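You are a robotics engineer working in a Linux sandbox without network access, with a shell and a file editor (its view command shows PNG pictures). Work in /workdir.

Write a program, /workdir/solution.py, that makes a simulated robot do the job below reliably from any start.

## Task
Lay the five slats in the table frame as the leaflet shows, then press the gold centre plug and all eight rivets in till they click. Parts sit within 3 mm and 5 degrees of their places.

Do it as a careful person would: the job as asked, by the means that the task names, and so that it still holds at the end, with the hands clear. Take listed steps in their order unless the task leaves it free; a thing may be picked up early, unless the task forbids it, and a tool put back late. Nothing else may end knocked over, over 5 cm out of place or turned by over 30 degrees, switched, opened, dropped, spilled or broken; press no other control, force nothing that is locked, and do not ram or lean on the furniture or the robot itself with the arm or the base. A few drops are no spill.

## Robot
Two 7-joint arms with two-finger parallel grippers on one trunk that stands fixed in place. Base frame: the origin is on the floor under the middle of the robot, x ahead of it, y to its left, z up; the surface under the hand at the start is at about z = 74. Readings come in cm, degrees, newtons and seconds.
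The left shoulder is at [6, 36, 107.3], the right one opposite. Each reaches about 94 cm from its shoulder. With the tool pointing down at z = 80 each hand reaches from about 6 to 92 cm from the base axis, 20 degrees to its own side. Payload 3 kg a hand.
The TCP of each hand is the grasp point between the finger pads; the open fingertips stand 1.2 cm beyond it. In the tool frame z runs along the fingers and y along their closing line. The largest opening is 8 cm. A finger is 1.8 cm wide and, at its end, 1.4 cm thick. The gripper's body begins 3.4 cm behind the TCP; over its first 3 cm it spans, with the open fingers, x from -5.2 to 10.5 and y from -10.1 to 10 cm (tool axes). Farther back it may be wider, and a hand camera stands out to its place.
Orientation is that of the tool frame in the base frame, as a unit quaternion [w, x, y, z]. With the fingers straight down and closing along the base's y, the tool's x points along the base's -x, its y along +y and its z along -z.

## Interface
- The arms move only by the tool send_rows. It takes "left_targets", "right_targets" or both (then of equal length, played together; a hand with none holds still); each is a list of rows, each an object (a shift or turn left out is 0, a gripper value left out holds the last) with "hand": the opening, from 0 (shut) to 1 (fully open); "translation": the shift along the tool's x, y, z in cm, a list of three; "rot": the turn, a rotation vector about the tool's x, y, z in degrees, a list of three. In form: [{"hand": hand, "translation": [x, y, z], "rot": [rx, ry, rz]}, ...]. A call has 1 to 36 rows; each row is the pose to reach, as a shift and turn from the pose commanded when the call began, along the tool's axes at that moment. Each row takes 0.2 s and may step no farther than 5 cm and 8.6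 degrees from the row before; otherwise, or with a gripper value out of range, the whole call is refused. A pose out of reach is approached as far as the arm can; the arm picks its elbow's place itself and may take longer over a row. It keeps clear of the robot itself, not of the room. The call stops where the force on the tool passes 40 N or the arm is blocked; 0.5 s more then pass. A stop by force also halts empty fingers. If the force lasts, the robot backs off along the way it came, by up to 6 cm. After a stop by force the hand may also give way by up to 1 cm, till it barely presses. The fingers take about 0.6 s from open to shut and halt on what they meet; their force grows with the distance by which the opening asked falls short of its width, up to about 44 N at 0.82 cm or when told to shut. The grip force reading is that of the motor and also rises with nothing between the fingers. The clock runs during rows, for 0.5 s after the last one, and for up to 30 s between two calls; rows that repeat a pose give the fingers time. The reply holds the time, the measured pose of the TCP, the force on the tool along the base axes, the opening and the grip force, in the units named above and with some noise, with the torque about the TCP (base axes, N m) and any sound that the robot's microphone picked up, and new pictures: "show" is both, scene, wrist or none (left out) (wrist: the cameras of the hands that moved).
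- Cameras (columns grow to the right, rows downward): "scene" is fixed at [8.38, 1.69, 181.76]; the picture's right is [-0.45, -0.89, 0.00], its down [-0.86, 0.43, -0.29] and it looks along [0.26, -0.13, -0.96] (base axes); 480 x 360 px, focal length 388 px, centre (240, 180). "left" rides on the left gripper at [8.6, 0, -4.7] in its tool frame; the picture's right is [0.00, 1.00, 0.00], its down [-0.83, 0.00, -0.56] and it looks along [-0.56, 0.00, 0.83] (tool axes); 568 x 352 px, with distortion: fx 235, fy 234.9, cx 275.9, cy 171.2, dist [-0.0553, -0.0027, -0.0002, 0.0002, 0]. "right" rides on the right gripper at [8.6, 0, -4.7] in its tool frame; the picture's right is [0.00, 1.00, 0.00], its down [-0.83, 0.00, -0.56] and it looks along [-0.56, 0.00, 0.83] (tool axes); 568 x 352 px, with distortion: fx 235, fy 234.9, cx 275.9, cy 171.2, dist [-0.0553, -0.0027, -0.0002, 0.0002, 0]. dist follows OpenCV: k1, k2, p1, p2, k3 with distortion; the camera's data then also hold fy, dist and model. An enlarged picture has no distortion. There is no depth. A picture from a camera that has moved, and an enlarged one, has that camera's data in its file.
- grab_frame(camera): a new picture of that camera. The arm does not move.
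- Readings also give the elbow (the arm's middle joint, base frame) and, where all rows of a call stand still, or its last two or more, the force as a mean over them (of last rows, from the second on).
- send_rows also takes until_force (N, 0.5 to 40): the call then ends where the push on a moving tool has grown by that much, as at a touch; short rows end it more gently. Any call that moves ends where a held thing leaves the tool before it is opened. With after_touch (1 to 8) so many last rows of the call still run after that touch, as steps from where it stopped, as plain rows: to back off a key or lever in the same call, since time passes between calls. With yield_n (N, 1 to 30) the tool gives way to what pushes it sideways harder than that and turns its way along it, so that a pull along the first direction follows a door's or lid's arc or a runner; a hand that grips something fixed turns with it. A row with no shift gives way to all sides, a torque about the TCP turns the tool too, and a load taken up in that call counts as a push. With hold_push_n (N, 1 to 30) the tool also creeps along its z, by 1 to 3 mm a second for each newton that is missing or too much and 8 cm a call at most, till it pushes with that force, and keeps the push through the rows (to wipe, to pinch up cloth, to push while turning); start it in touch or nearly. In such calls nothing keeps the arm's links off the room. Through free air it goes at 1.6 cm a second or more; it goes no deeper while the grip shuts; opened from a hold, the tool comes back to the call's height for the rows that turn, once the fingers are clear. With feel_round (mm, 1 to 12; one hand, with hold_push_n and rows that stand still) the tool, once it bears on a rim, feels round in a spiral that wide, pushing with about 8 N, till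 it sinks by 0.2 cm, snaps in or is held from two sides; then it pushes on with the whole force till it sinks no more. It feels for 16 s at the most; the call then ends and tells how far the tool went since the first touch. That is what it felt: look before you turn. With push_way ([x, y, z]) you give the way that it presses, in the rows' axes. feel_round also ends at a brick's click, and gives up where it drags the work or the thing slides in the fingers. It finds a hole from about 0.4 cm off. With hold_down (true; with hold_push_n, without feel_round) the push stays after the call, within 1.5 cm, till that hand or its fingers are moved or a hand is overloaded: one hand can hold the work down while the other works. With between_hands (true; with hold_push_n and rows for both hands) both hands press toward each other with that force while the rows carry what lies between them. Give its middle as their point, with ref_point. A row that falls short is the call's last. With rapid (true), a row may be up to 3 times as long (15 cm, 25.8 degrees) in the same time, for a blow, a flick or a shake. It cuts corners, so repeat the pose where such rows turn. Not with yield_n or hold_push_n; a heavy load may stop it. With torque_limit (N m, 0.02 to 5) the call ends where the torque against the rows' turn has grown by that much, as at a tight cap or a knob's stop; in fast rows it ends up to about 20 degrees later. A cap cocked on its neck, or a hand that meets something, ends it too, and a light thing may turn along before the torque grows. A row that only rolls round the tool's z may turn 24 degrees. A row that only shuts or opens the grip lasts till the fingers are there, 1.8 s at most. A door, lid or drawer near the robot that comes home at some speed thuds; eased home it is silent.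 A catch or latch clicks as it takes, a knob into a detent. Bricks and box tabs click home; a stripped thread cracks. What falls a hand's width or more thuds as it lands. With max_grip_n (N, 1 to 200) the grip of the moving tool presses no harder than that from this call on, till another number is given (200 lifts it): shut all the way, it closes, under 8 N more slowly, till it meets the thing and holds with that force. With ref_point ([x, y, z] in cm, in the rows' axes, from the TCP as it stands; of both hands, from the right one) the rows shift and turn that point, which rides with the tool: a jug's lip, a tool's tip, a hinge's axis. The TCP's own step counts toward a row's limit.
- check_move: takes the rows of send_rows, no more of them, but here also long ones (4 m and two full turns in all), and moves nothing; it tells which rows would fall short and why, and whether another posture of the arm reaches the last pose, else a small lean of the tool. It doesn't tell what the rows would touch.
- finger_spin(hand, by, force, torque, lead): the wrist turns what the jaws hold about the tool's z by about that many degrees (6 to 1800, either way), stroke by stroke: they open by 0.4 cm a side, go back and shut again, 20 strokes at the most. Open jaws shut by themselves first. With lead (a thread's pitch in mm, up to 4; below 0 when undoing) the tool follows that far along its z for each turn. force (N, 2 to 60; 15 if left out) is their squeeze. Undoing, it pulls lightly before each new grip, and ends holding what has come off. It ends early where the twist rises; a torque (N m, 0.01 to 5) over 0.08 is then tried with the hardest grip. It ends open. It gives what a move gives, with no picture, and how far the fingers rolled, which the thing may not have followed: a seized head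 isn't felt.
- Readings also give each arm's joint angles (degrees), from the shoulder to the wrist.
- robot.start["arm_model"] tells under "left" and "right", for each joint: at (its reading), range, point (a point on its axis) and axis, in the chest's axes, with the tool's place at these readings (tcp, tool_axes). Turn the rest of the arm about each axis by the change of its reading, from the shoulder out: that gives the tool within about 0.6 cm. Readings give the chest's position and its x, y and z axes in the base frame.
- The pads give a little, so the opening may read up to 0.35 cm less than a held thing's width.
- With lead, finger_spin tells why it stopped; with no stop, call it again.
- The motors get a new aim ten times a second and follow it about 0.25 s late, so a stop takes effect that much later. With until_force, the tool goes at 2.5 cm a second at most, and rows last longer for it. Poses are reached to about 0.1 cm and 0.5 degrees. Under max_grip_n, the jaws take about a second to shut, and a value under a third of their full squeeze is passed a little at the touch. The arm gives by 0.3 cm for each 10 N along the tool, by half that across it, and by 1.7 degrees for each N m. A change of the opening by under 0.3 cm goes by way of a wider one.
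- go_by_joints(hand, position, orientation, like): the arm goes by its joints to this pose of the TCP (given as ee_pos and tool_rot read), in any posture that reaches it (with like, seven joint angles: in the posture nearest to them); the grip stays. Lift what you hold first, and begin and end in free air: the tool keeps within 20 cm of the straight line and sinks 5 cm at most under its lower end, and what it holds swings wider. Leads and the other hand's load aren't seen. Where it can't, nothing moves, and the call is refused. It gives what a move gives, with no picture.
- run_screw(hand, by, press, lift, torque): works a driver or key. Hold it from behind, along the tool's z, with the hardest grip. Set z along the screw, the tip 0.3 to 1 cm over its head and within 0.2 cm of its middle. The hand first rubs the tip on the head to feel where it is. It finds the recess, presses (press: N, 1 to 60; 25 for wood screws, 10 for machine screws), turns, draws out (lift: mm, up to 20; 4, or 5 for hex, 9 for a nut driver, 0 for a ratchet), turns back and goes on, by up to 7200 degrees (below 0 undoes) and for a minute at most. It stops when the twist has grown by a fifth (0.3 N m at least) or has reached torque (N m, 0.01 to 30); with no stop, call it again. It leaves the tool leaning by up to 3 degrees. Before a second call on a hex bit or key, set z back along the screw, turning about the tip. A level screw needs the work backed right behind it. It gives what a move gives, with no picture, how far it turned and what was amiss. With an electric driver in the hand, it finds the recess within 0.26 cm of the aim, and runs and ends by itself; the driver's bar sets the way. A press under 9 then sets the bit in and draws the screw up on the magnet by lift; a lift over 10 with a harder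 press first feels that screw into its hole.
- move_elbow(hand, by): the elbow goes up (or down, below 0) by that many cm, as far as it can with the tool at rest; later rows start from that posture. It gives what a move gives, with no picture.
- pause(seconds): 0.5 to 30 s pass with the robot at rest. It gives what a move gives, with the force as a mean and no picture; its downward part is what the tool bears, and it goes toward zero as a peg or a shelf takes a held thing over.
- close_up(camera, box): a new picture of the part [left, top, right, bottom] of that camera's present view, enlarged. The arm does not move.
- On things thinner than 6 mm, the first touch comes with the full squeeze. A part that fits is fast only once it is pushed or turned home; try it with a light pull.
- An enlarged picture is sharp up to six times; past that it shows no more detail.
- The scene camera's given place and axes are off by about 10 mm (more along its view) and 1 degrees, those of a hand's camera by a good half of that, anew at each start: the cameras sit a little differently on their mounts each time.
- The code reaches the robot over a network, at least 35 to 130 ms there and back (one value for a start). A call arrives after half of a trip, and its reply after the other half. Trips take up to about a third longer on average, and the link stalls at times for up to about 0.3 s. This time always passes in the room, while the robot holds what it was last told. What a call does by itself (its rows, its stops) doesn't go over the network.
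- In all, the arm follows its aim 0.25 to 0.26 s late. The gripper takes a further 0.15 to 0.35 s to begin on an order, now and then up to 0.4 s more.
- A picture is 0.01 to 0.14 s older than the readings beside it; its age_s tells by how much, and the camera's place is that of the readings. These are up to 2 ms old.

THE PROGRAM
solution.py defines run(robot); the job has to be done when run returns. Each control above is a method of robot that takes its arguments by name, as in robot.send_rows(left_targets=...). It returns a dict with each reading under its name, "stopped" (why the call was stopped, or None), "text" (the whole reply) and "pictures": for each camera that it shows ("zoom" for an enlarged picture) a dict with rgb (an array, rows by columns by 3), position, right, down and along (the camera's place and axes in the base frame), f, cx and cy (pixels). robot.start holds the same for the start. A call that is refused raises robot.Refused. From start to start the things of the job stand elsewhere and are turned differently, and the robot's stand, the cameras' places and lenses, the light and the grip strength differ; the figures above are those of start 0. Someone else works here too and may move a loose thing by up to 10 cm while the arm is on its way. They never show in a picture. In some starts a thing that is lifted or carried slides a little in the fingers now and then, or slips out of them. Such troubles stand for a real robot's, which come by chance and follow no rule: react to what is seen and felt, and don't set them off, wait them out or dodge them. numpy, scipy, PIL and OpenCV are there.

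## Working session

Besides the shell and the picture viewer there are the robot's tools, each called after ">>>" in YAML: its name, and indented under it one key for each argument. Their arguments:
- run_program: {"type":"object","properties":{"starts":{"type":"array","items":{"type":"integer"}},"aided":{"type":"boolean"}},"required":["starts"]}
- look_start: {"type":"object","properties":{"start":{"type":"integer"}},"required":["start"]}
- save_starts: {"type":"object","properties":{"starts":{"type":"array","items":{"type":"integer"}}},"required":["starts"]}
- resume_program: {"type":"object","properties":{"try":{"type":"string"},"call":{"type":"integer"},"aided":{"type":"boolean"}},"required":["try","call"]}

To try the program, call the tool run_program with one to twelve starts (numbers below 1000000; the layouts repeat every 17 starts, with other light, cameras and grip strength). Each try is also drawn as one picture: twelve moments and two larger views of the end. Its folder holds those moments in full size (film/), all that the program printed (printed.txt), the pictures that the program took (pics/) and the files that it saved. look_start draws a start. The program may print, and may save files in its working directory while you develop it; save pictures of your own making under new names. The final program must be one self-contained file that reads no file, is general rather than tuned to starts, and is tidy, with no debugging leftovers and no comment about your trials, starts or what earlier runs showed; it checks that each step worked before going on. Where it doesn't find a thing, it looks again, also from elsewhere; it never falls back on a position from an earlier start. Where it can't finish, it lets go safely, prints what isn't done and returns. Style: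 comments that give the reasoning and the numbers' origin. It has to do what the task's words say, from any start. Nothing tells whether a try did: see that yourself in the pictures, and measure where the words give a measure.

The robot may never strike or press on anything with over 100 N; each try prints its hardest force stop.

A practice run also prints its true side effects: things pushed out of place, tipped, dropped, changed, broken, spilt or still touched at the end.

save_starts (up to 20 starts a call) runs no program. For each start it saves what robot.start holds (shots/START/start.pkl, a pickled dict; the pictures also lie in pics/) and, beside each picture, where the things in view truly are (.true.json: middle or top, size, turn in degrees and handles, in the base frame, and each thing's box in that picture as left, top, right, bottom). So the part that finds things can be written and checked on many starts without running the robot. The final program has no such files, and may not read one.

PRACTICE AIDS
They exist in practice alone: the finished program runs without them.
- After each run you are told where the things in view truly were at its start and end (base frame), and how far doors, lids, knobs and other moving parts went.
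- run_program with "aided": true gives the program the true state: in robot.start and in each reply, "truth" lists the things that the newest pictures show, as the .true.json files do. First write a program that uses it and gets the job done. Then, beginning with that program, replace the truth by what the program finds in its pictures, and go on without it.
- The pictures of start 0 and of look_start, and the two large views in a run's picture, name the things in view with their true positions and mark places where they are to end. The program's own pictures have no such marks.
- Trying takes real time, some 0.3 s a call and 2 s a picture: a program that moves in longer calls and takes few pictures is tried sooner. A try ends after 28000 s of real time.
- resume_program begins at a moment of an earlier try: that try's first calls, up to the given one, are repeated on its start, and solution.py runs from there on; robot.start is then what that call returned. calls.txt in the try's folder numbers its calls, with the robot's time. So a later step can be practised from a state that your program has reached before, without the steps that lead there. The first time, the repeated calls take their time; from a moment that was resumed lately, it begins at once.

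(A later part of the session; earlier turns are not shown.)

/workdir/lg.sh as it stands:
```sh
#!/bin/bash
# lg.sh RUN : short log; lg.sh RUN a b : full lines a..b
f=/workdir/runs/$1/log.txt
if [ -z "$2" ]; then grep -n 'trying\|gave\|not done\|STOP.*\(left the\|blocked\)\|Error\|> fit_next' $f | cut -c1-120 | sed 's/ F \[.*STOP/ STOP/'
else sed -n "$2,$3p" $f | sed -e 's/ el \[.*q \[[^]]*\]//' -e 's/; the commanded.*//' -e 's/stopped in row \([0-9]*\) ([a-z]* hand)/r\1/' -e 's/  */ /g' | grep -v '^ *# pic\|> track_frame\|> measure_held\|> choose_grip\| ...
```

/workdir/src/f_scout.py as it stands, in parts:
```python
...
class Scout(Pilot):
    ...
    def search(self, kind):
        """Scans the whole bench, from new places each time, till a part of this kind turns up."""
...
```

>>> run_program:
  starts: [11,14,16,12,13,5]
  aided: true

```text
start 11: the program ran to its end; ended at 2108 s after 1371 calls; force stops 0; side effects: none; picture: runs/019_start11/film.png
truly, at the start (base frame, cm): long teak slat middle [51.0, 17.2, 75.8], turned -90.0 degrees; middling teak slat middle [51.0, 24.2, 75.8], turned 90.0 degrees; middling teak slat middle [51.0, -23.2, 75.8], turned -90.0 degrees; short teak slat middle [44.5, 32.6, 75.8], turned 94.0 degrees; short teak slat middle [51.0, -30.2, 75.8], turned -90.0 degrees; black push rivet middle [58.6, 47.2, 75.5], turned -141.0 degrees; black push rivet middle [47.7, 43.5, 75.5], turned -155.0 degrees; black push rivet middle [58.3, 30.0, 76.6], turned -178.0 degrees; black push rivet middle [53.3, 41.1, 75.5], turned 130.0 degrees; black push rivet middle [46.5, -43.5, 76.6], turned -129.0 degrees; black push rivet middle [63.5, -40.5, 76.6], turned -149.0 degrees; black push rivet middle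 [59.5, -45.0, 76.6], turned 4.0 degrees; black push rivet middle [39.7, -35.5, 76.6], turned 76.0 degrees; gold centre plug middle [54.0, -50.1, 75.5], turned 43.0 degrees; side table frame middle [51.0, -3.0, 77.1], turned -90.0 degrees; table job board middle [51.0, -3.0, 75.7], turned -90.0 degrees
truly, at the end (base frame, cm): long teak slat middle [51.0, -3.0, 79.2], turned -90.0 degrees; middling teak slat middle [51.0, 2.5, 79.2], turned 90.0 degrees; middling teak slat middle [51.1, -8.5, 79.2], turned -90.0 degrees; short teak slat middle [51.0, 8.1, 79.2], turned 90.0 degrees; short teak slat middle [51.0, -14.0, 79.2], turned -90.0 degrees; black push rivet middle [45.8, 8.0, 79.3], turned 168.0 degrees; black push rivet middle [45.8, -8.5, 79.3], turned 49.0 degrees; black push rivet middle [56.2, 2.5, 79.3], turned -45.0 degrees; black push rivet middle [45.8, 2.5, 79.3], turned 42.0 degrees; black push rivet middle [56.2, -14.0, 79.3], turned -133.0 degrees; black push rivet middle [56.2, -8.5, 79.3], turned -146.0 degrees; black push rivet middle [45.8, -14.0, 79.3], turned 24.0 degrees; black push rivet middle [56.2, 8.0, 79.3], turned 142.0 degrees; gold centre plug middle [51.0, -3.0, 79.3], turned 43.0 degrees
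trying: DROP middling slat [-0.1 12.5  8.1]
trying again: the middling slat is no longer square in the fingers
trying: DROP rivet [ 10.7 -31.    7.9]
trying again: the rivet is no longer square in the fingers
trying: DROP rivet [ -7.1 -17.    7.9]
trying again: the rivet is no longer square in the fingers
trying again: the rivet had to be moved for a better grip
trying: DROP rivet [ 7.  28.2  8. ]
trying again: the rivet is no longer square in the fingers
trying again: the rivet had to be moved for a better grip
trying: DROP rivet [ 4.1 38.1  8.1]
trying again: the rivet is no longer square in the fingers
trying: DROP rivet [-3.1 45.7  8. ]
trying again: the rivet is no longer square in the fingers
trying: DROP rivet [  0.9 -24.8   8.2]
trying again: the rivet is no longer square in the fingers
trying: DROP rivet [-3.2 34.8  7.9]
trying again: the rivet is no longer square in the fingers
trying again: the rivet had to be moved for a better grip
trying again: the rivet had to be moved for a better grip
done: all slats laid, all pins home
pictures 170 calls 1201 snaps 9 other sounds [" ['thud'", " ['thud'"]

start 14: the program ran to its end; ended at 2512 s after 1657 calls; force stops 1, the hardest at 40 N; side effects: none; picture: runs/019_start14/film.png
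truly, at the start (base frame, cm): long teak slat middle [56.0, 12.2, 75.8], turned -90.0 degrees; middling teak slat middle [56.0, 19.2, 75.8], turned 90.0 degrees; middling teak slat middle [56.0, -28.2, 75.8], turned -90.0 degrees; short teak slat middle [56.0, 26.2, 75.8], turned 90.0 degrees; short teak slat middle [56.0, -35.2, 75.8], turned -90.0 degrees; black push rivet middle [59.9, 38.2, 75.5], turned -37.0 degrees; black push rivet middle [48.0, 39.7, 75.5], turned 103.0 degrees; black push rivet middle [40.4, 24.9, 76.6], turned 18.0 degrees; black push rivet middle [58.5, 42.4, 75.5], turned 108.0 degrees; black push rivet middle [51.6, -44.9, 76.6], turned -76.0 degrees; black push rivet middle [47.9, -50.0, 76.6], turned 69.0 degrees; black push rivet middle [53.2, -49.7, 76.6], turned -153.0 degrees; black push rivet middle [64.0, -46.3, 76.6], turned -124.0 degrees; gold centre plug middle [39.4, -44.2, 76.6], turned 167.0 degrees; side table frame middle [56.0, -8.0, 77.1], turned -90.0 degrees; table job board middle [56.0, -8.0, 75.7], turned -90.0 degrees
truly, at the end (base frame, cm): long teak slat middle [55.9, -8.0, 79.2], turned 90.0 degrees; middling teak slat middle [56.1, -2.5, 79.2], turned 90.0 degrees; middling teak slat middle [56.0, -13.5, 79.2], turned -90.0 degrees; short teak slat middle [56.0, 3.0, 79.2], turned 90.0 degrees; short teak slat middle [56.1, -19.0, 79.2], turned -90.0 degrees; black push rivet middle [50.8, 3.0, 79.3], turned 36.0 degrees; black push rivet middle [61.2, -2.5, 79.3], turned 104.0 degrees; black push rivet middle [50.8, -13.5, 79.3], turned 2.0 degrees; black push rivet middle [61.2, 3.0, 79.3], turned -6.0 degrees; black push rivet middle [50.8, -19.0, 79.3], turned -61.0 degrees; black push rivet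 middle [61.2, -19.0, 79.3], turned 65.0 degrees; black push rivet middle [61.2, -13.5, 79.3], turned -169.0 degrees; black push rivet middle [50.8, -2.5, 79.3], turned 84.0 degrees; gold centre plug middle [56.0, -8.0, 79.3], turned 169.0 degrees
trying: DROP long slat [-0.1 19.4  8.1]
trying again: the long slat is no longer square in the fingers
trying again: the long slat is no longer square in the fingers
trying: DROP short slat [ -0.  -24.4   7.9]
trying again: the short slat is no longer square in the fingers
trying: DROP short slat [-0.  33.2  8. ]
trying again: the short slat is no longer square in the fingers
trying: DROP plug [-15.4 -33.4   8.1]
trying again: the plug is no longer square in the fingers
trying: DROP rivet [  6.6 -25.7   7.9]
trying again: the rivet is no longer square in the fingers
trying again: the rivet had to be moved for a better grip
trying again: the rivet had to be moved for a better grip
trying: DROP rivet [ -4.9 -25.    8. ]
trying again: the rivet is no longer square in the fingers
trying: DROP rivet [-7.6 46.8  8.2]
trying again: the rivet is no longer square in the fingers
trying again: the rivet had to be moved for a better grip
trying again: stopped in row 1 (left hand): the held thing left the tool
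trying again: the rivet had to be moved for a better grip
trying again: stopped in row 2 (left hand): the held thing left the tool
trying again: the rivet had to be moved for a better grip
trying: DROP rivet [-9.  15.5  8. ]
trying again: the rivet is no longer square in the fingers
trying again: stopped in row 2 (right hand): the held thing left the tool
trying again: the rivet had to be moved for a better grip
trying again: the rivet had to be moved for a better grip
trying again: the rivet had to be moved for a better grip
trying again: stopped in row 4 (right hand): the held thing left the tool
trying again: the rivet had to be moved for a better grip
done: all slats laid, all pins home
pictures 219 calls 1438 snaps 9 other sounds [" ['thud'", " ['thud'", " ['thud'"]

start 16: the program ran to its end; ended at 1637 s after 1058 calls; force stops 0; side effects: none; picture: runs/019_start16/film.png
truly, at the start (base frame, cm): long teak slat middle [61.0, 17.2, 75.8], turned -90.0 degrees; middling teak slat middle [64.0, 23.9, 75.8], turned 96.0 degrees; middling teak slat middle [61.0, -23.2, 75.8], turned -90.0 degrees; short teak slat middle [61.0, 31.2, 75.8], turned 90.0 degrees; short teak slat middle [61.0, -30.2, 75.8], turned -90.0 degrees; black push rivet middle [66.7, 47.0, 75.5], turned 91.0 degrees; black push rivet middle [63.6, 46.5, 75.5], turned 25.0 degrees; black push rivet middle [71.2, 41.0, 75.5], turned -128.0 degrees; black push rivet middle [49.9, 41.1, 75.5], turned -95.0 degrees; black push rivet middle [75.5, -39.5, 76.6], turned 34.0 degrees; black push rivet middle [74.2, -34.9, 76.6], turned -82.0 degrees; black push rivet middle [69.6, -49.0, 75.5], turned -83.0 degrees; black push rivet middle [51.3, -40.8, 76.6],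 turned 30.0 degrees; gold centre plug middle [46.4, -38.6, 76.6], turned 145.0 degrees; side table frame middle [61.0, -3.0, 77.1], turned -90.0 degrees; table job board middle [61.0, -3.0, 75.7], turned -90.0 degrees
truly, at the end (base frame, cm): long teak slat middle [60.9, -3.0, 79.2], turned -90.0 degrees; middling teak slat middle [61.0, 2.5, 79.2], turned 90.0 degrees; middling teak slat middle [61.0, -8.5, 79.2], turned -90.0 degrees; short teak slat middle [61.0, 8.0, 79.2], turned 90.0 degrees; short teak slat middle [61.1, -14.0, 79.2], turned -90.0 degrees; black push rivet middle [66.2, 8.0, 79.3], turned -173.0 degrees; black push rivet middle [55.8, 8.0, 79.3], turned -51.0 degrees; black push rivet middle [55.8, -8.5, 79.3], turned -158.0 degrees; black push rivet middle [55.8, 2.5, 79.3], turned -104.0 degrees; black push rivet middle [66.2, -8.5, 79.3], turned 50.0 degrees; black push rivet middle [55.8, -14.0, 79.3], turned -75.0 degrees; black push rivet middle [66.2, 2.5, 79.3], turned -91.0 degrees; black push rivet middle [66.2, -14.0, 79.3], turned 7.0 degrees; gold centre plug middle [61.0, -3.0, 79.3], turned 145.0 degrees
trying: DROP middling slat [ 1.6 16.2  7.9]
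trying again: the middling slat is no longer square in the fingers
trying: DROP rivet [ -4.7 -28.4   8.1]
trying again: the rivet is no longer square in the fingers
trying: DROP rivet [  8.5 -45.1   7.9]
trying again: the rivet is no longer square in the fingers
trying: DROP rivet [  7.7 -33.1   8.1]
trying again: the rivet is no longer square in the fingers
trying: DROP rivet [ 5.4 35.4  8.1]
trying again: the rivet is no longer square in the fingers
trying again: the rivet had to be moved for a better grip
trying: DROP rivet [-10.3  39.1   8.1]
trying again: the rivet is no longer square in the fingers
done: all slats laid, all pins home
pictures 140 calls 918 snaps 9 other sounds [" ['thud'"]

start 12: the program ran to its end; ended at 1895 s after 1169 calls; force stops 0; side effects: none; picture: runs/019_start12/film.png
truly, at the start (base frame, cm): long teak slat middle [56.0, 12.2, 75.8], turned -90.0 degrees; middling teak slat middle [56.0, 19.2, 75.8], turned 90.0 degrees; middling teak slat middle [56.0, -28.2, 75.8], turned -90.0 degrees; short teak slat middle [71.4, 39.1, 75.5], turned 14.0 degrees; short teak slat middle [56.0, -35.2, 75.8], turned -90.0 degrees; black push rivet middle [49.5, 38.8, 75.5], turned 4.0 degrees; black push rivet middle [42.1, 31.7, 76.6], turned -45.0 degrees; black push rivet middle [58.4, 38.3, 75.5], turned 113.0 degrees; black push rivet middle [49.2, 26.8, 76.6], turned -84.0 degrees; black push rivet middle [46.8, -46.3, 76.6], turned -149.0 degrees; black push rivet middle [58.4, -49.6, 76.6], turned 108.0 degrees; black push rivet middle [51.4, -55.7, 75.5], turned -32.0 degrees; black push rivet middle [70.5, -41.3, 76.6], turned 84.0 degrees; gold centre plug middle [63.1, -52.0, 75.5], turned 93.0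 degrees; side table frame middle [56.0, -8.0, 77.1], turned -90.0 degrees; table job board middle [56.0, -8.0, 75.7], turned -90.0 degrees
truly, at the end (base frame, cm): long teak slat middle [56.0, -8.0, 79.2], turned -90.0 degrees; middling teak slat middle [56.0, -2.5, 79.2], turned 90.0 degrees; middling teak slat middle [56.0, -13.5, 79.2], turned -90.0 degrees; short teak slat middle [56.1, 3.0, 79.2], turned 90.0 degrees; short teak slat middle [56.0, -19.0, 79.2], turned -90.0 degrees; black push rivet middle [61.2, -2.5, 79.3], turned 17.0 degrees; black push rivet middle [61.2, 3.0, 79.3], turned -45.0 degrees; black push rivet middle [50.8, 3.0, 79.3], turned 112.0 degrees; black push rivet middle [50.8, -2.5, 79.3], turned -85.0 degrees; black push rivet middle [61.2, -13.5, 79.3], turned 151.0 degrees; black push rivet middle [50.8, -13.5, 79.3], turned -85.0 degrees; black push rivet middle [61.2, -19.0, 79.3], turned 15.0 degrees; black push rivet middle [50.8, -19.0, 79.3], turned 84.0 degrees; gold centre plug middle [56.0, -8.0, 79.3], turned 98.0 degrees
trying: DROP long slat [-0. 12.  8.]
trying again: the long slat is no longer square in the fingers
trying again: stopped in row 1 (right hand): the held thing left the tool
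trying: DROP short slat [ 6.9 24.9  8. ]
trying again: the short slat is no longer square in the fingers
trying: DROP rivet [  2.2 -21.6   8. ]
trying again: the rivet is no longer square in the fingers
trying again: the rivet had to be moved for a better grip
trying: DROP rivet [  4.  -23.6   8. ]
trying again: the rivet is no longer square in the fingers
trying: DROP rivet [ 4.6 -8.5  8. ]
trying again: the rivet is no longer square in the fingers
trying: DROP rivet [-2.  30.8  8.1]
trying again: the rivet is no longer square in the fingers
trying again: the rivet had to be moved for a better grip
trying: FAKE POP
done: all slats laid, all pins home
pictures 157 calls 1012 snaps 10 other sounds [" ['thud'"]

start 13: the program ran to its end; ended at 3859 s after 2230 calls; force stops 0; side effects: none; picture: runs/019_start13/film.png
truly, at the start (base frame, cm): long teak slat middle [46.0, 12.2, 75.8], turned -90.0 degrees; middling teak slat middle [46.0, 19.2, 75.8], turned 90.0 degrees; middling teak slat middle [46.0, -28.2, 75.8], turned -90.0 degrees; short teak slat middle [57.3, 40.8, 74.7], turned -90.0 degrees; short teak slat middle [46.0, -35.2, 75.8], turned -90.0 degrees; black push rivet middle [38.5, 37.3, 75.5], turned -4.0 degrees; black push rivet middle [56.6, 29.0, 76.6], turned 132.0 degrees; black push rivet middle [41.3, 25.6, 76.6], turned -109.0 degrees; black push rivet middle [35.3, 40.7, 75.5], turned -91.0 degrees; black push rivet middle [62.2, -33.8, 76.6], turned 106.0 degrees; black push rivet middle [29.5, -39.8, 76.6], turned 24.0 degrees; black push rivet middle [46.5, -54.0, 75.5], turned -178.0 degrees; black push rivet middle [59.1, -34.3, 76.6], turned 168.0 degrees; gold centre plug middle [54.3, -51.8,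 75.5], turned -60.0 degrees; side table frame middle [46.0, -8.0, 77.1], turned -90.0 degrees; table job board middle [46.0, -8.0, 75.7], turned -90.0 degrees
truly, at the end (base frame, cm): long teak slat middle [46.0, -8.0, 79.2], turned -90.0 degrees; middling teak slat middle [46.1, -2.5, 79.2], turned 90.0 degrees; middling teak slat middle [46.0, -13.5, 79.2], turned -90.0 degrees; short teak slat middle [45.9, 3.0, 79.2], turned 90.0 degrees; short teak slat middle [45.9, -19.1, 79.2], turned -90.0 degrees; black push rivet middle [51.2, -2.5, 79.3], turned 66.0 degrees; black push rivet middle [40.8, 3.0, 79.3], turned -42.0 degrees; black push rivet middle [40.8, -2.5, 79.3], turned -110.0 degrees; black push rivet middle [51.2, 3.0, 79.3], turned -1.0 degrees; black push rivet middle [40.8, -19.0, 79.3], turned 166.0 degrees; black push rivet middle [51.2, -19.0, 79.3], turned 24.0 degrees; black push rivet middle [51.2, -13.5, 79.3], turned -136.0 degrees; gold centre plug middle [46.0, -8.0, 79.3], turned -60.0 degrees
trying again: the table frame is not where it was
trying again: stopped in row 6 (left hand): the held thing left the tool
trying again: the middling slat is not where it was
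trying again: the middling slat is not where it was
trying: DROP short slat [ -0.  -26.4   8. ]
trying again: the short slat is no longer square in the fingers
trying again: the short slat is no longer square in the fingers
trying: DROP rivet [  3.4 -25.5   8.1]
trying again: the rivet is no longer square in the fingers
trying again: the rivet had to be moved for a better grip
trying again: the rivet is not where it was
trying again: the rivet had to be moved for a better grip
trying again: the rivet had to be moved for a better grip
trying: DROP rivet [  9.5 -16.7   8. ]
trying again: the rivet is no longer square in the fingers
trying: DROP rivet [-9.3 46.   8. ]
trying again: the rivet is no longer square in the fingers
trying again: the rivet had to be moved for a better grip
trying again: the rivet is not where it was
trying: DROP rivet [ 2.2 23.3  8.2]
trying again: the rivet is no longer square in the fingers
trying again: the rivet had to be moved for a better grip
trying again: the rivet had to be moved for a better grip
trying again: the rivet is not where it was
trying again: the rivet had to be moved for a better grip
trying again: the rivet is not where it was
trying again: the rivet had to be moved for a better grip
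trying again: the rivet is not where it was
trying: DROP rivet [  0.2 -11.6   8.1]
trying again: the rivet is no longer square in the fingers
trying again: the rivet is not where it was
trying again: the rivet is not where it was
trying again: the rivet is not where it was
trying again: the rivet is not where it was
gave up: the rivet is not where it was
not done: rivet
pictures 317 calls 1913 snaps 8 other sounds [" ['thud'", " ['thud'"]

start 5: the program ran to its end; ended at 2196 s after 1353 calls; force stops 0; side effects: none; picture: runs/019_start5/film.png
truly, at the start (base frame, cm): long teak slat middle [66.0, 22.2, 75.8], turned -90.0 degrees; middling teak slat middle [66.0, 29.2, 75.8], turned 90.0 degrees; middling teak slat middle [66.0, -18.2, 75.8], turned -90.0 degrees; short teak slat middle [60.5, 50.1, 75.1], turned 73.0 degrees; short teak slat middle [66.0, -25.2, 75.8], turned -90.0 degrees; black push rivet middle [82.1, 29.2, 76.6], turned 157.0 degrees; black push rivet middle [50.1, 42.2, 76.6], turned -162.0 degrees; black push rivet middle [67.7, 36.2, 76.6], turned -105.0 degrees; black push rivet middle [81.0, 40.5, 76.6], turned -144.0 degrees; black push rivet middle [62.2, -46.9, 75.5], turned -118.0 degrees; black push rivet middle [68.0, -45.0, 75.5], turned -40.0 degrees; black push rivet middle [63.3, -39.7, 76.6], turned 176.0 degrees; black push rivet middle [77.5, -39.6, 76.6], turned -168.0 degrees; gold centre plug middle [57.2, -42.6, 75.5], turned 50.0 degrees; side table frame middle [66.0, 2.0, 77.1], turned -90.0 degrees; table job board middle [66.0, 2.0, 75.7], turned -90.0 degrees
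truly, at the end (base frame, cm): long teak slat middle [65.9, 2.0, 79.2], turned 90.0 degrees; middling teak slat middle [65.9, 7.5, 79.2], turned 90.0 degrees; middling teak slat middle [66.1, -3.5, 79.2], turned -90.0 degrees; short teak slat middle [66.0, 13.1, 79.2], turned 90.0 degrees; short teak slat middle [66.0, -9.0, 79.2], turned -90.0 degrees; black push rivet middle [71.2, 13.0, 79.3], turned 157.0 degrees; black push rivet middle [60.8, -3.5, 79.3], turned -162.0 degrees; black push rivet middle [60.8, 7.5, 79.3], turned 0.0 degrees; black push rivet middle [60.8, 13.0, 79.3], turned -161.0 degrees; black push rivet middle [71.2, -3.5, 79.3], turned -118.0 degrees; black push rivet middle [71.2, 7.5, 79.3], turned -40.0 degrees; black push rivet middle [60.8, -9.0, 79.3], turned 133.0 degrees; black push rivet middle [71.2, -9.0, 79.3], turned -168.0 degrees; gold centre plug middle [66.0, 2.0, 79.3], turned 50.0 degrees
trying: DROP long slat [-0.  19.3  7.9]
trying again: the long slat is no longer square in the fingers
trying: DROP middling slat [ 0.1 26.3  8. ]
trying again: the middling slat is no longer square in the fingers
trying again: stopped in row 5 (left hand): the held thing left the tool
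trying: DROP short slat [  0.  -26.3   8. ]
trying again: the short slat is no longer square in the fingers
trying: DROP rivet [  3.7 -27.1   8. ]
trying again: the rivet is no longer square in the fingers
trying: DROP rivet [  2.  -13.2   7.9]
trying again: the rivet is no longer square in the fingers
trying: DROP rivet [-8.8 30.2  7.9]
trying again: the rivet is no longer square in the fingers
trying: DROP rivet [ 4.6 24.1  8.1]
trying again: the rivet is no longer square in the fingers
trying: DROP rivet [ 0.9 31.3  8. ]
trying again: the rivet is no longer square in the fingers
trying again: the rivet had to be moved for a better grip
trying again: the rivet had to be moved for a better grip
trying: DROP rivet [  0.1 -25.6   7.9]
trying again: the rivet is no longer square in the fingers
trying again: the rivet had to be moved for a better grip
trying again: stopped in row 5 (right hand): the held thing left the tool
done: all slats laid, all pins home
pictures 196 calls 1157 snaps 9 other sounds [" ['thud'", " ['thud'", " ['thud'"]
```

```bash
cd /workdir; grep -n "STOP" runs/019_start14/log.txt | grep -v "changed by as much" | sed 's/  */ /g; s/ el \[.*q \[[^]]*\]//' | cut -c1-190; ./lg.sh 019_start14 | grep -v fit_next | cut -c1-80 | tail -24
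```

```text
282: . t295 l 12 [56.01 12.68 79.25] y-0 l0 F [-0.5 0. 1.2] gap 0.01 STOP stopped in row 2 (left hand): the held thing left the tool; the commanded pose is now the measured one
1674: . t1521 l 4 [63.41 14.81 79.07] y-40 l0 F [-0.8 0. 0.2] gap 0.00 STOP stopped in row 1 (left hand): the held thing left the tool; the commanded pose is now the measured one
1856: . t1699 l 5 [54.76 17.26 86.49] y-0 l0 F [-0.4 -0.6 0.6] gap 0.00 STOP stopped in row 2 (left hand): the held thing left the tool; the commanded pose is now the measured one
2201: . t2071 r 3 [ 55.69 -29.77 86.85] y12 l40 F [ 0.1 -0.1 1.4] gap 0.00 STOP stopped in row 2 (right hand): the held thing left the tool; the commanded pose is now the measured one
2325: . t2200 r 5 [ 56.68 -34.28 76.32] y-0 l0 F [1.4 0.9 0.1] gap 1.28 STOP stopped in row 1 (right hand): the force on the tool passed its limit at 40 N (the readings are from after the st
2534: . t2324 r 4 [ 55.84 -26.98 86.57] y154 l28 F [ 1.1 -0.3 0.6] gap 0.00 STOP stopped in row 4 (right hand): the held thing left the tool; the commanded pose is now the measured one
1042:trying again: the rivet is no longer square in the fingers
1109:trying again: the rivet had to be moved for a better grip
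1160:trying again: the rivet had to be moved for a better grip
1320:trying: DROP rivet [ -4.9 -25.    8. ]
1327:trying again: the rivet is no longer square in the fingers
1550:trying: DROP rivet [-7.6 46.8  8.2]
1557:trying again: the rivet is no longer square in the fingers
1634:trying again: the rivet had to be moved for a better grip
1674:   . t1521   l 4 [63.41 14.81 79.07] y-40 l0 F [-0.8  0.   0.2] gap 0.00 el
1678:trying again: stopped in row 1 (left hand): the held thing left the tool; t
1754:trying again: the rivet had to be moved for a better grip
1856:   . t1699   l 5 [54.76 17.26 86.49] y-0 l0 F [-0.4 -0.6  0.6] gap 0.00 el 
1860:trying again: stopped in row 2 (left hand): the held thing left the tool; t
1941:trying again: the rivet had to be moved for a better grip
2047:trying: DROP rivet [-9.  15.5  8. ]
2054:trying again: the rivet is no longer square in the fingers
2201:   . t2071   r 3 [ 55.69 -29.77  86.85] y12 l40 F [ 0.1 -0.1  1.4] gap 0.00
2205:trying again: stopped in row 2 (right hand): the held thing left the tool; 
2287:trying again: the rivet had to be moved for a better grip
2345:trying again: the rivet had to be moved for a better grip
2488:trying again: the rivet had to be moved for a better grip
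2534:   . t2324   r 4 [ 55.84 -26.98  86.57] y154 l28 F [ 1.1 -0.3  0.6] gap 0.0
2538:trying again: stopped in row 4 (right hand): the held thing left the tool; 
2612:trying again: the rivet had to be moved for a better grip
```

```bash
cd /workdir && grep -n "< measure <\|> pick\|< resting_pose\|trying\|left the tool" runs/019_start14/log.txt | awk -F: '$1>1540' | sed 's/  */ /g; s/ el \[.*//; s/cpu.*//; s/trying again: //' | cut -c1-150; W=150 ./lg.sh 019_start14 2318 2330
```

```text
1550:trying: DROP rivet [-7.6 46.8 8.2]
1557:the rivet is no longer square in the fingers
1601: < measure <rivet P[50.16 36.7 74.77] y26.5 l77.7 q0.95 f0> 
1609: > pick <rivet P[50.16 36.7 74.77] y26.5 l77.7 q0.91 f1> left Grip(P[-0.09 0.23 0.76] y67.2 l88.7 open 2.8 c3.6)
1624: < resting_pose P[63.95 15.03 75.86] y56.5 l77.7 
1634:the rivet had to be moved for a better grip
1651: < measure <rivet P[63.42 14.79 75.85] y39.0 l78.9 q0.93 f0> 
1659: > pick <rivet P[63.42 14.79 75.85] y39.0 l78.9 q0.91 f2> left Grip(P[0. 0.01 0.59] y101.0 l78.9 open 2.3 c0.7)
1673: < resting_pose P[55.95 18.02 75.83] y69.0 l78.9 
1674: . t1521 l 4 [63.41 14.81 79.07] y-40 l0 F [-0.8 0. 0.2] gap 0.00
1675: !! set_down stopped in row 1 (left hand): the held thing left the tool; the commanded pose is now the measured one
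1676: !! take stopped in row 1 (left hand): the held thing left the tool; the commanded pose is now the measured one
1677: !! fit_next stopped in row 1 (left hand): the held thing left the tool; the commanded pose is now the measured one
1678:stopped in row 1 (left hand): the held thing left the tool; the commanded pose is now the measured one
1720: < measure <rivet P[64.91 13.78 75.89] y38.3 l78.3 q0.94 f0> 
1728: > pick <rivet P[64.91 13.78 75.89] y38.3 l78.3 q0.93 f1> left Grip(P[-0.09 0. 0.78] y89.0 l89.7 open 2.3 c1.1)
1742: < resting_pose P[55.95 18.02 75.83] y113.3 l78.3 
1754:the rivet had to be moved for a better grip
1769: < measure <rivet P[55.74 18.26 75.9 ] y-35.5 l77.2 q0.93 f0> 
1776: > pick <rivet P[55.74 18.26 75.9 ] y-35.5 l77.2 q0.93 f2> left Grip(P[-0.35 0. 0.85] y-139.3 l30.0 open 2.8 c7.3)
1834: < measure <rivet P[59.88 38.22 76.54] y0.0 l0.0 q0.93 f0> 
1841: > pick <rivet P[59.88 38.22 76.54] y0.0 l0.0 q0.95 f1> left Grip(P[0. 0. 0.85] y180.0 l0.0 open 2.8 c0.0)
1856: . t1699 l 5 [54.76 17.26 86.49] y-0 l0 F [-0.4 -0.6 0.6] gap 0.00
1857: !! hover stopped in row 2 (left hand): the held thing left the tool; the commanded pose is now the measured one
1858: !! set_pin stopped in row 2 (left hand): the held thing left the tool; the commanded pose is now the measured one
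1859: !! fit_next stopped in row 2 (left hand): the held thing left the tool; the commanded pose is now the measured one
1860:stopped in row 2 (left hand): the held thing left the tool; the commanded pose is now the measured one
1905: < measure <rivet P[55.15 18.82 75.62] y-93.0 l0.1 q0.96 f0> 
1913: > pick <rivet P[55.15 18.82 75.62] y-93.0 l0.1 q0.98 f1> left Grip(P[-0.6 0. 2.24] y-87.4 l30.0 open 2.2 c2.5)
1927: < resting_pose P[55.95 15.02 75.84] y148.8 l65.0 
1941:the rivet had to be moved for a better grip
1961: < measure <rivet P[56.15 15.58 75.85] y-23.4 l79.1 q0.94 f0> 
1968: > pick <rivet P[56.15 15.58 75.85] y-23.4 l79.1 q0.98 f2> left Grip(P[-0.35 0. 0.85] y71.1 l55.0 open 2.8 c8.6)
2028: < measure <rivet P[40.36 24.91 77.66] y0.0 l0.0 q0.92 f0> 
2035: > pick <rivet P[40.36 24.91 77.66] y0.0 l0.0 q0.92 f1> left Grip(P[0. 0. 0.85] y180.0 l8.0 open 2.8 c1.1)
2047:trying: DROP rivet [-9. 15.5 8. ]
2054:the rivet is no longer square in the fingers
2094: < measure <rivet P[46.45 7.79 75.82] y22.6 l78.9 q1.00 f0> 
2101: > pick <rivet P[46.45 7.79 75.82] y22.6 l78.9 q0.94 f1> right Grip(P[-0.35 0. 1. ] y-69.4 l35.0 open 2.8 c8.6)
2179: < measure <rivet P[ 55.9 -34.15 75.86] y13.4 l78.2 q0.99 f0> 
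2186: > pick <rivet P[ 55.9 -34.15 75.86] y13.4 l78.2 q0.94 f3> right Grip(P[-0.35 0. 1. ] y175.2 l35.0 open 2.8 c8.5)
2201: . t2071 r 3 [ 55.69 -29.77 86.85] y12 l40 F [ 0.1 -0.1 1.4] gap 0.00
2202: !! hover stopped in row 2 (right hand): the held thing left the tool; the commanded pose is now the measured one
2203: !! set_pin stopped in row 2 (right hand): the held thing left the tool; the commanded pose is now the measured one
2204: !! fit_next stopped in row 2 (right hand): the held thing left the tool; the commanded pose is now the measured one
2205:stopped in row 2 (right hand): the held thing left the tool; the commanded pose is now the measured one
2251: < measure <rivet P[ 55.44 -31.85 75.5 ] y-178.0 l0.0 q0.98 f0> 
2259: > pick <rivet P[ 55.44 -31.85 75.5 ] y-178.0 l0.0 q0.96 f1> right Grip(P[-0.6 -0. 2.24] y-19.4 l30.0 open 2.2 c2.5)
2271: < resting_pose P[ 56. -33.98 75.84] y35.5 l65.0 
2287:the rivet had to be moved for a better grip
2309: < measure <rivet P[ 56.7 -34.3 75.79] y-25.5 l79.3 q0.97 f0> 
2317: > pick <rivet P[ 56.7 -34.3 75.79] y-25.5 l79.3 q0.96 f2> right Grip(P[ 0. -0. 0.59] y-154.5 l79.3 open 2.3 c0.3)
2329: < resting_pose P[ 56. -33.98 75.83] y154.5 l79.3 
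2345:the rivet had to be moved for a better grip
2454: < measure <rivet P[ 56.69 -34.33 75.78] y7.0 l79.3 q0.99 f0> 
2462: > pick <rivet P[ 56.69 -34.33 75.78] y7.0 l79.3 q0.96 f3> right Grip(P[ 0. -0. 0.59] y173.0 l79.3 open 2.3 c0.3)
2473: < resting_pose P[ 56. -30.98 75.83] y-173.0 l79.3 
2488:the rivet had to be moved for a better grip
2509: < measure <rivet P[ 55.99 -31.19 75.81] y-17.3 l78.8 q0.88 f0> 
2516: > pick <rivet P[ 55.99 -31.19 75.81] y-17.3 l78.8 q0.96 f4> right Grip(P[0.35 0. 1. ] y5.8 l55.0 open 2.8 c11.6)
2534: . t2324 r 4 [ 55.84 -26.98 86.57] y154 l28 F [ 1.1 -0.3 0.6] gap 0.00
2535: !! hover stopped in row 4 (right hand): the held thing left the tool; the commanded pose is now the measured one
2536: !! set_pin stopped in row 4 (right hand): the held thing left the tool; the commanded pose is now the measured one
2537: !! fit_next stopped in row 4 (right hand): the held thing left the tool; the commanded pose is now the measured one
2538:stopped in row 4 (right hand): the held thing left the tool; the commanded pose is now the measured one
2583: < measure <rivet P[ 54.51 -29.39 75.79] y-41.5 l79.1 q0.86 f0> 
2591: > pick <rivet P[ 54.51 -29.39 75.79] y-41.5 l79.1 q0.94 f1> right Grip(P[0. 0.95 0.59] y151.5 l79.1 open 4.3 c2.2)
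2603: < resting_pose P[ 56. -33.98 75.83] y-56.5 l79.1 
2612:the rivet had to be moved for a better grip
2627: < measure <rivet P[ 55.92 -34.36 75.85] y13.7 l78.3 q0.98 f0> 
2634: > pick <rivet P[ 55.92 -34.36 75.85] y13.7 l78.3 q0.94 f2> right Grip(P[-0.35 0. 1. ] y175.5 l35.0 open 2.8 c8.5)
 . t2192 r 4 [ 56.72 -34.27 86.43] y0 l0 F [-0.6 -0.2 -0.3] gap 2.27 
 . t2194 r 4 [ 56.75 -34.36 80.54] y0 l0 F [ 0.6 0.9 -0.1] gap 2.27 
 ~ fit 100 last_look [v198] n 96 share 0.98 0.97 d [0.01 0.02 0. ] [-0. 0. 0.]
 . t2195 r 3 [ 56.63 -34.37 78.12] y0 l0 F [-0.9 0.2 0.5] gap 2.27 
 . t2196 r 3 [ 56.7 -34.29 77.98] y0 l0 F [ 1. -0.8 -0.4] gap 2.27 
 . t2199 r 11 [ 56.7 -34.28 76.31] y0 l0 F [0.5 0. 1. ] gap 2.27 uf4 
 . t2200 r 5 [ 56.68 -34.28 76.32] y-0 l0 F [1.4 0.9 0.1] gap 1.28 STOP r1: the force on the tool passed its limit at 40 N (the readings are from afte
 . t2201 r 5 [ 56.78 -34.3 78.96] y-0 l0 F [-0.2 0.5 0.6] gap 1.41 
 > set_down right
 > resting_pose right
 < resting_pose P[ 56. -33.98 75.83] y154.5 l79.3 cpu 0.5
 . t2203 r 4 [ 56.72 -34.37 86.44] y-0 l0 F [ 0.5 0.4 -0.1] gap 1.41 
```

```bash
cd /workdir && cat > t38.py <<'EOF'
import re,glob,collections
S=collections.defaultdict(lambda:[0,0]); per=collections.defaultdict(lambda:[0,0])
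for f in sorted(glob.glob('runs/01[3-9]_start*/log.txt')+glob.glob('runs/02*_start*/log.txt')):
    L=open(f).read().splitlines()
    idx=[i for i,l in enumerate(L) if '> pick' in l]+[len(L)]
    for a,b in zip(idx,idx[1:]):
        m=re.search(r'> pick <(\w+).*? l(\S+) q.*Grip\(P\[(.*?)\] y\S+ l(\S+) open (\S+)',L[a]); 
        seg=L[a:b]; end=next((k for k,l in enumerate(seg) if '> fit_next' in l),len(seg)); seg=seg[:end]
        if any('DROP' in l or '!! pick' in l for l in seg): continue
        slip=any('left the tool' in l for l in seg) or any('no longer square' in l for l in seg)
        p=[float(x) for x in m[3].split()]
        if m[1] in('rivet','plug'):
            t='stem' if p[2]>2 else 'rough' if any('> set_down' in l for l in seg) and not any('> set_pin' in l for l in seg) else ('up' if float(m[2])<15 else 'lying')+' d%.2f s%.2f'%(p[2],abs(p[0]))
            t=m[1]+' '+t
        else: t='slat'
        S[t][0]+=1; S[t][1]+=slip; k=f.split('start')[1].split('/')[0]; per[k][0]+=1; per[k][1]+=slip
for k in sorted(S): print(k,S[k])
print({k:v for k,v in sorted(per.items(),key=lambda x:int(x[0]))})
EOF
python3 t38.py
```

```text
plug lying d0.85 s0.00 [1, 0]
plug lying d1.20 s0.35 [1, 0]
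plug rough [1, 0]
plug up d0.85 s0.00 [22, 0]
plug up d1.05 s0.00 [1, 0]
plug up d1.20 s0.00 [3, 1]
rivet lying d0.85 s0.35 [10, 0]
rivet lying d1.00 s0.00 [9, 0]
rivet lying d1.00 s0.35 [21, 2]
rivet lying d1.15 s0.35 [1, 0]
rivet lying d1.20 s0.00 [6, 1]
rivet lying d1.20 s0.35 [1, 0]
rivet rough [22, 2]
rivet stem [22, 1]
rivet up d0.85 s0.00 [142, 6]
rivet up d0.85 s0.35 [3, 0]
rivet up d1.00 s0.00 [2, 0]
rivet up d1.05 s0.00 [5, 0]
rivet up d1.20 s0.00 [2, 1]
slat [160, 8]
{'0': [22, 2], '1': [31, 3], '2': [14, 0], '3': [16, 0], '4': [15, 0], '5': [31, 2], '6': [18, 0], '7': [14, 0], '8': [33, 1], '9': [15, 1], '10': [14, 0], '11': [31, 0], '12': [44, 3], '13': [34, 4], '14': [55, 6], '15': [16, 0], '16': [32, 0]}
```

```bash
cd /workdir && n=$(grep -n "the table frame is not where" runs/019_start13/log.txt | head -1 | cut -d: -f1); W=140 ./lg.sh 019_start13 $((n-12)) $((n+1)); grep -n "> measure \[\|< measure <\|> pick\|< resting_pose\|trying\|left the tool\|!! pick" runs/019_start13/log.txt | sed 's/  */ /g; s/ el \[.*//; s/cpu.*//; s/trying again: //' | awk '/> measure/{h=$0;next} /< measure/{h=""} {if(h!="" && /not where/)print h; h=""; print}' | grep -v "l0.0 q" | cut -c1-130 | tail -62
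```

```text
 ~ fit 6 measure_held [v24] n 180 share 0.89 0.90 d [-0.05 -0. -0.04] [ 0.23 -0.11 -0.17]
 ~ fit 7 measure_held [v24] n 180 share 0.88 0.89 d [-0.06 -0. -0.04] [ 0.15 2.86 -0.19]
 ~ fit 8 measure_held [v24] n 180 share 0.88 0.89 d [-0.05 -0. -0.04] [ 0.19 -3.11 -0.17]
 ~ fit 9 measure_held [v24] n 180 share 0.90 0.91 d [ 0.29 0. -0.04] [ 0.25 -0.11 -0.17]
 ~ fit 10 measure_held [v24] n 180 share 0.89 0.90 d [-0.06 -0. -0.33] [ 0.22 -0.14 -0.16]
 ~ fit 11 measure_held [v24] n 180 share 0.86 0.88 d [-0.41 0. -0.04] [ 0.17 -0.12 -0.19]
 < measure_held None P[-0.01 0.02 0.07] y-179.9 l0.3 axis [0.08 0.3 ] cpu 0.1
 < hover [Place[0. 0. 1.4], P[0. 0. 3.4] y-0.0 l0.0, v24] cpu 0.3
 ~ fit 12 fit_frame [v24] n 201 share 0.44 0.38 d [0.09 0.08 0. ] [ 0. 0. -0.04]
 < track_frame None P[45.96 -7.98 78.4 ] y-0.1 l0.0 cpu 0.1
 !! lay_slat the table frame is not where it was
 !! fit_next the table frame is not where it was
982: < measure <short slat P[ 45.97 -18.97 79.82] y180.0 l0.8 q0.87 f0> 
1007: < measure <short slat P[57.27 40.87 75.36] y-179.7 l0.5 q0.87 f0> 
1014: > pick <short slat P[57.27 40.87 75.36] y-179.7 l0.5 q0.80 f1> left Grip(P[0. 0. 0.2] y180.0 l0.0 open 5.6 c0.0)
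1092: < measure <short slat P[45.94 3.03 79.97] y-0.3 l2.3 q0.84 f0> 
1203:trying: DROP rivet [ 3.4 -25.5 8.1]
1210:the rivet is no longer square in the fingers
1269: < measure <rivet P[ 47.71 -28.7 75.65] y33.6 l79.2 q0.96 f0> 
1288:the rivet had to be moved for a better grip
1300: > measure [v104, v105] <rivet P[ 48.02 -28.16 75.65] y106.7 l79.2 q0.95 f2>
1414:the rivet is not where it was
1465: < measure <rivet P[ 51.92 -25.74 75.75] y-0.7 l78.5 q0.94 f0> 
1487:the rivet had to be moved for a better grip
1617: < measure <rivet P[ 55.91 -26.63 75.8 ] y-40.1 l79.5 q0.88 f0> 
1625: > pick <rivet P[ 55.91 -26.63 75.8 ] y-40.1 l79.5 q0.87 f2> right Grip(P[0. 0.95 0.59] y-179.9 l79.5 open 4.3 c2.1)
1639: < resting_pose P[ 53.98 -27.96 75.85] y-85.1 l79.5 
1649:the rivet had to be moved for a better grip
1752:trying: DROP rivet [ 9.5 -16.7 8. ]
1759:the rivet is no longer square in the fingers
1985:trying: DROP rivet [-9.3 46. 8. ]
1992:the rivet is no longer square in the fingers
2114: < measure <rivet P[42.62 41.91 74.8 ] y-4.5 l78.5 q0.86 f0> 
2122: > pick <rivet P[42.62 41.91 74.8 ] y-4.5 l78.5 q0.91 f1> left Grip(P[0.09 0.94 0.78] y-175.4 l77.8 open 4.3 c3.2)
2136: < resting_pose P[46.04 18.05 75.86] y-94.5 l78.5 
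2150:the rivet had to be moved for a better grip
2170: < measure <rivet P[38.74 38.73 74.87] y2.4 l62.1 q0.63 f0> 
2177: > pick <rivet P[38.74 38.73 74.87] y2.4 l62.1 q0.83 f1> left Grip(P[0. 0. 0.85] y175.3 l40.0 open 2.8 c5.5)
2183: !! pick the rivet is not where it was
2186:the rivet is not where it was
2201: < measure <rivet P[38.75 38.74 74.81] y-4.3 l78.7 q0.84 f0> 
2208: > pick <rivet P[38.75 38.74 74.81] y-4.3 l78.7 q0.83 f2> left Grip(P[0. 0. 1.] y-178.2 l55.0 open 2.8 c8.5)
2271: < measure <rivet P[45.96 18.13 75.91] y-2.2 l77.8 q0.85 f0> 
2278: > pick <rivet P[45.96 18.13 75.91] y-2.2 l77.8 q0.91 f2> left Grip(P[-0.35 0. 1. ] y179.8 l35.0 open 2.8 c8.5)
2362:trying: DROP rivet [ 2.2 23.3 8.2]
2369:the rivet is no longer square in the fingers
2416: < measure <rivet P[44.53 11.04 75.64] y76.9 l0.2 q0.95 f0> 
2424: > pick <rivet P[44.53 11.04 75.64] y76.9 l0.2 q0.88 f1> left Grip(P[-0.6 -0. 2.24] y144.3 l30.2 open 2.2 c2.5)
2437: < resting_pose P[46.04 15.05 75.87] y-64.2 l65.2 
2451:the rivet had to be moved for a better grip
2468: < measure <rivet P[46.3 15.68 75.88] y-24.1 l78.8 q0.78 f0> 
2475: > pick <rivet P[46.3 15.68 75.88] y-24.1 l78.8 q0.88 f2> left Grip(P[0. 0. 1.] y71.0 l55.0 open 2.8 c8.5)
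2609: < measure <rivet P[ 53.96 -27.89 75.8 ] y-15.5 l78.5 q0.93 f0> 
2629:the rivet had to be moved for a better grip
2643: > measure [v179, v180] <rivet P[ 54.72 -30.58 75.8 ] y29.5 l78.5 q0.92 f4>
2777:the rivet is not where it was
2817: < measure <rivet P[ 46.29 -28.99 75.77] y-42.7 l78.8 q0.98 f0> 
2836:the rivet had to be moved for a better grip
2850: > measure [v188, v189] <rivet P[ 43.93 -29.91 75.77] y-107.9 l78.8 q0.93 f2>
2984:the rivet is not where it was
3025: < measure <rivet P[ 46.2 -29.32 75.75] y-45.9 l79.8 q0.99 f0> 
3045:the rivet had to be moved for a better grip
3061: > measure [v197, v198] <rivet P[ 46.23 -29.78 75.75] y-111.0 l79.8 q0.94 f2>
3135:the rivet is not where it was
3179: < measure <rivet P[ 53.83 -28.39 75.8 ] y-4.7 l78.4 q0.95 f0> 
3186: > pick <rivet P[ 53.83 -28.39 75.8 ] y-4.7 l78.4 q0.89 f1> right Grip(P[0. 0. 1.15] y-178.4 l40.0 open 2.8 c11.6)
3199:trying: DROP rivet [ 0.2 -11.6 8.1]
3206:the rivet is no longer square in the fingers
3339: > measure [v222, v223] <rivet P[ 54.25 -68.66 82.3 ] y4.3 l30.3 q0.70 f1>
3443:the rivet is not where it was
3485: > measure [v229, v230] <rivet P[ 59.97 -10.2 79.09] y-74.4 l85.8 q0.62 f1>
3559:the rivet is not where it was
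3775:the rivet is not where it was
4012:the rivet is not where it was
```

```bash
cd /workdir && sed -n 1225,1290p runs/019_start13/log.txt | grep -v "# pic\|go_by" | sed 's/  */ /g; s/ el \[.*q \[[^]]*\]//; s/F \[[^]]*\]//' | cut -c1-130 | tail -42; python3 vw.py 019_start13 a.png 2 f12 v104 v105 v102
```

```text
 < scan None P[79.01 2.19 73.99] y10.5 l0.0
 <rivet P[35.34 40.85 76.51] y0.0 l0.0 q0.85 f0>
 <rivet P[38.54 37.37 76.52] y0.0 l0.0 q0.85 f0>
 <rivet P[41.33 25.65 77.7 ] y0.0 l0.0 q0.95 f0>
 <rivet P[56.61 29.08 77.72] y0.0 l0.0 q0.86 f0>
 <rivet P[ 29.47 -39.75 77.61] y0.0 l0.0 q0.95 f0>
 <rivet P[ 47.65 -28.74 75.77] y35.3 l78.6 q0.95 f0>
 <rivet P[ 59.1 -34.27 77.57] y0.0 l0.0 q0.91 f0>
 <rivet P[ 62.21 -33.76 77.53] y0.0 l0.0 q0.89 f0> cpu 10.8
> fit_next rivet
 > locate rivet
 . t1043 r 4 [ 44.53 -19.1 88.68] y-18 l10  gap 7.97 
 . t1045 r 5 [ 46.39 -24.93 87.36] y19 l4  gap 7.97 
 . t1048 r 4 [ 47.73 -29.18 86.53] y45 l0  gap 7.97 
 . t1050 r 3 [ 47.59 -29.12 84.62] y45 l0  gap 7.97 
 . t1051 r 1 [ 47.57 -29.13 86.43] y45 l0  gap 7.97 
 . t1054 r 6 [ 47.65 -29.99 86.54] y4 l7  gap 7.97 
 . t1057 r 5 [ 47.59 -30.68 86.53] y-29 l13  gap 7.97 
 . t1060 r 3 [ 47.67 -30.76 84.5 ] y-28 l13  gap 7.97 
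 > measure [v102, v103] <rivet P[ 47.65 -28.74 75.77] y35.3 l78.6 q0.95 f1>
 < measure <rivet P[ 47.71 -28.7 75.65] y33.6 l79.2 q0.96 f0> cpu 0.7
 < locate [<rivet P[ 47.71 -28.7 75.65] y33.6 l79.2 q0.95 f1>, [v102, v103]] cpu 1.4
 > accept_pin <rivet P[ 47.71 -28.7 75.65] y33.6 l79.2 q0.95 f1>
 < accept_pin False cpu 0.0
 > take <rivet P[ 47.71 -28.7 75.65] y33.6 l79.2 q0.95 f1>
 > choose_grip <rivet P[ 47.71 -28.7 75.65] y33.6 l79.2 q0.95 f1> [..]
 > choose_grip <rivet P[ 47.71 -28.7 75.65] y33.6 l79.2 q0.95 f1> [..]
 > push <rivet P[ 47.71 -28.7 75.65] y33.6 l79.2 q0.95 f1> [..] 5
 . t1064 r 1 [ 47.61 -30.77 86.62] y-28 l13  gap 7.97 
 . t1066 r 2 [ 48.38 -32.06 86.54] y-30 l20  gap 0.00 
 . t1067 r 4 [ 48.39 -32. 80.85] y-30 l20  gap 0.00 
 . t1068 r 3 [ 48.41 -31.91 79.42] y-30 l20  gap 0.00 
 . t1070 r 3 [ 48.47 -31.98 79.32] y-30 l20  gap 0.00 
 . t1072 r 11 [ 48.41 -32. 76.68] y-30 l20  gap 0.00 uf4 
 . t1077 r 18 [ 50.05 -29.35 76.74] y-30 l20  gap 0.00 uf5 
 . t1078 r 2 [ 49.79 -29.71 76.72] y-30 l20  gap 0.00 
 < push True cpu 0.4
 !! take the rivet had to be moved for a better grip
 !! fit_next the rivet had to be moved for a better grip
trying again: the rivet had to be moved for a better grip
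> recover
 . t1082 r 15 [ 49.72 -29.65 86.39] y-30 l20  gap 0.00 
```

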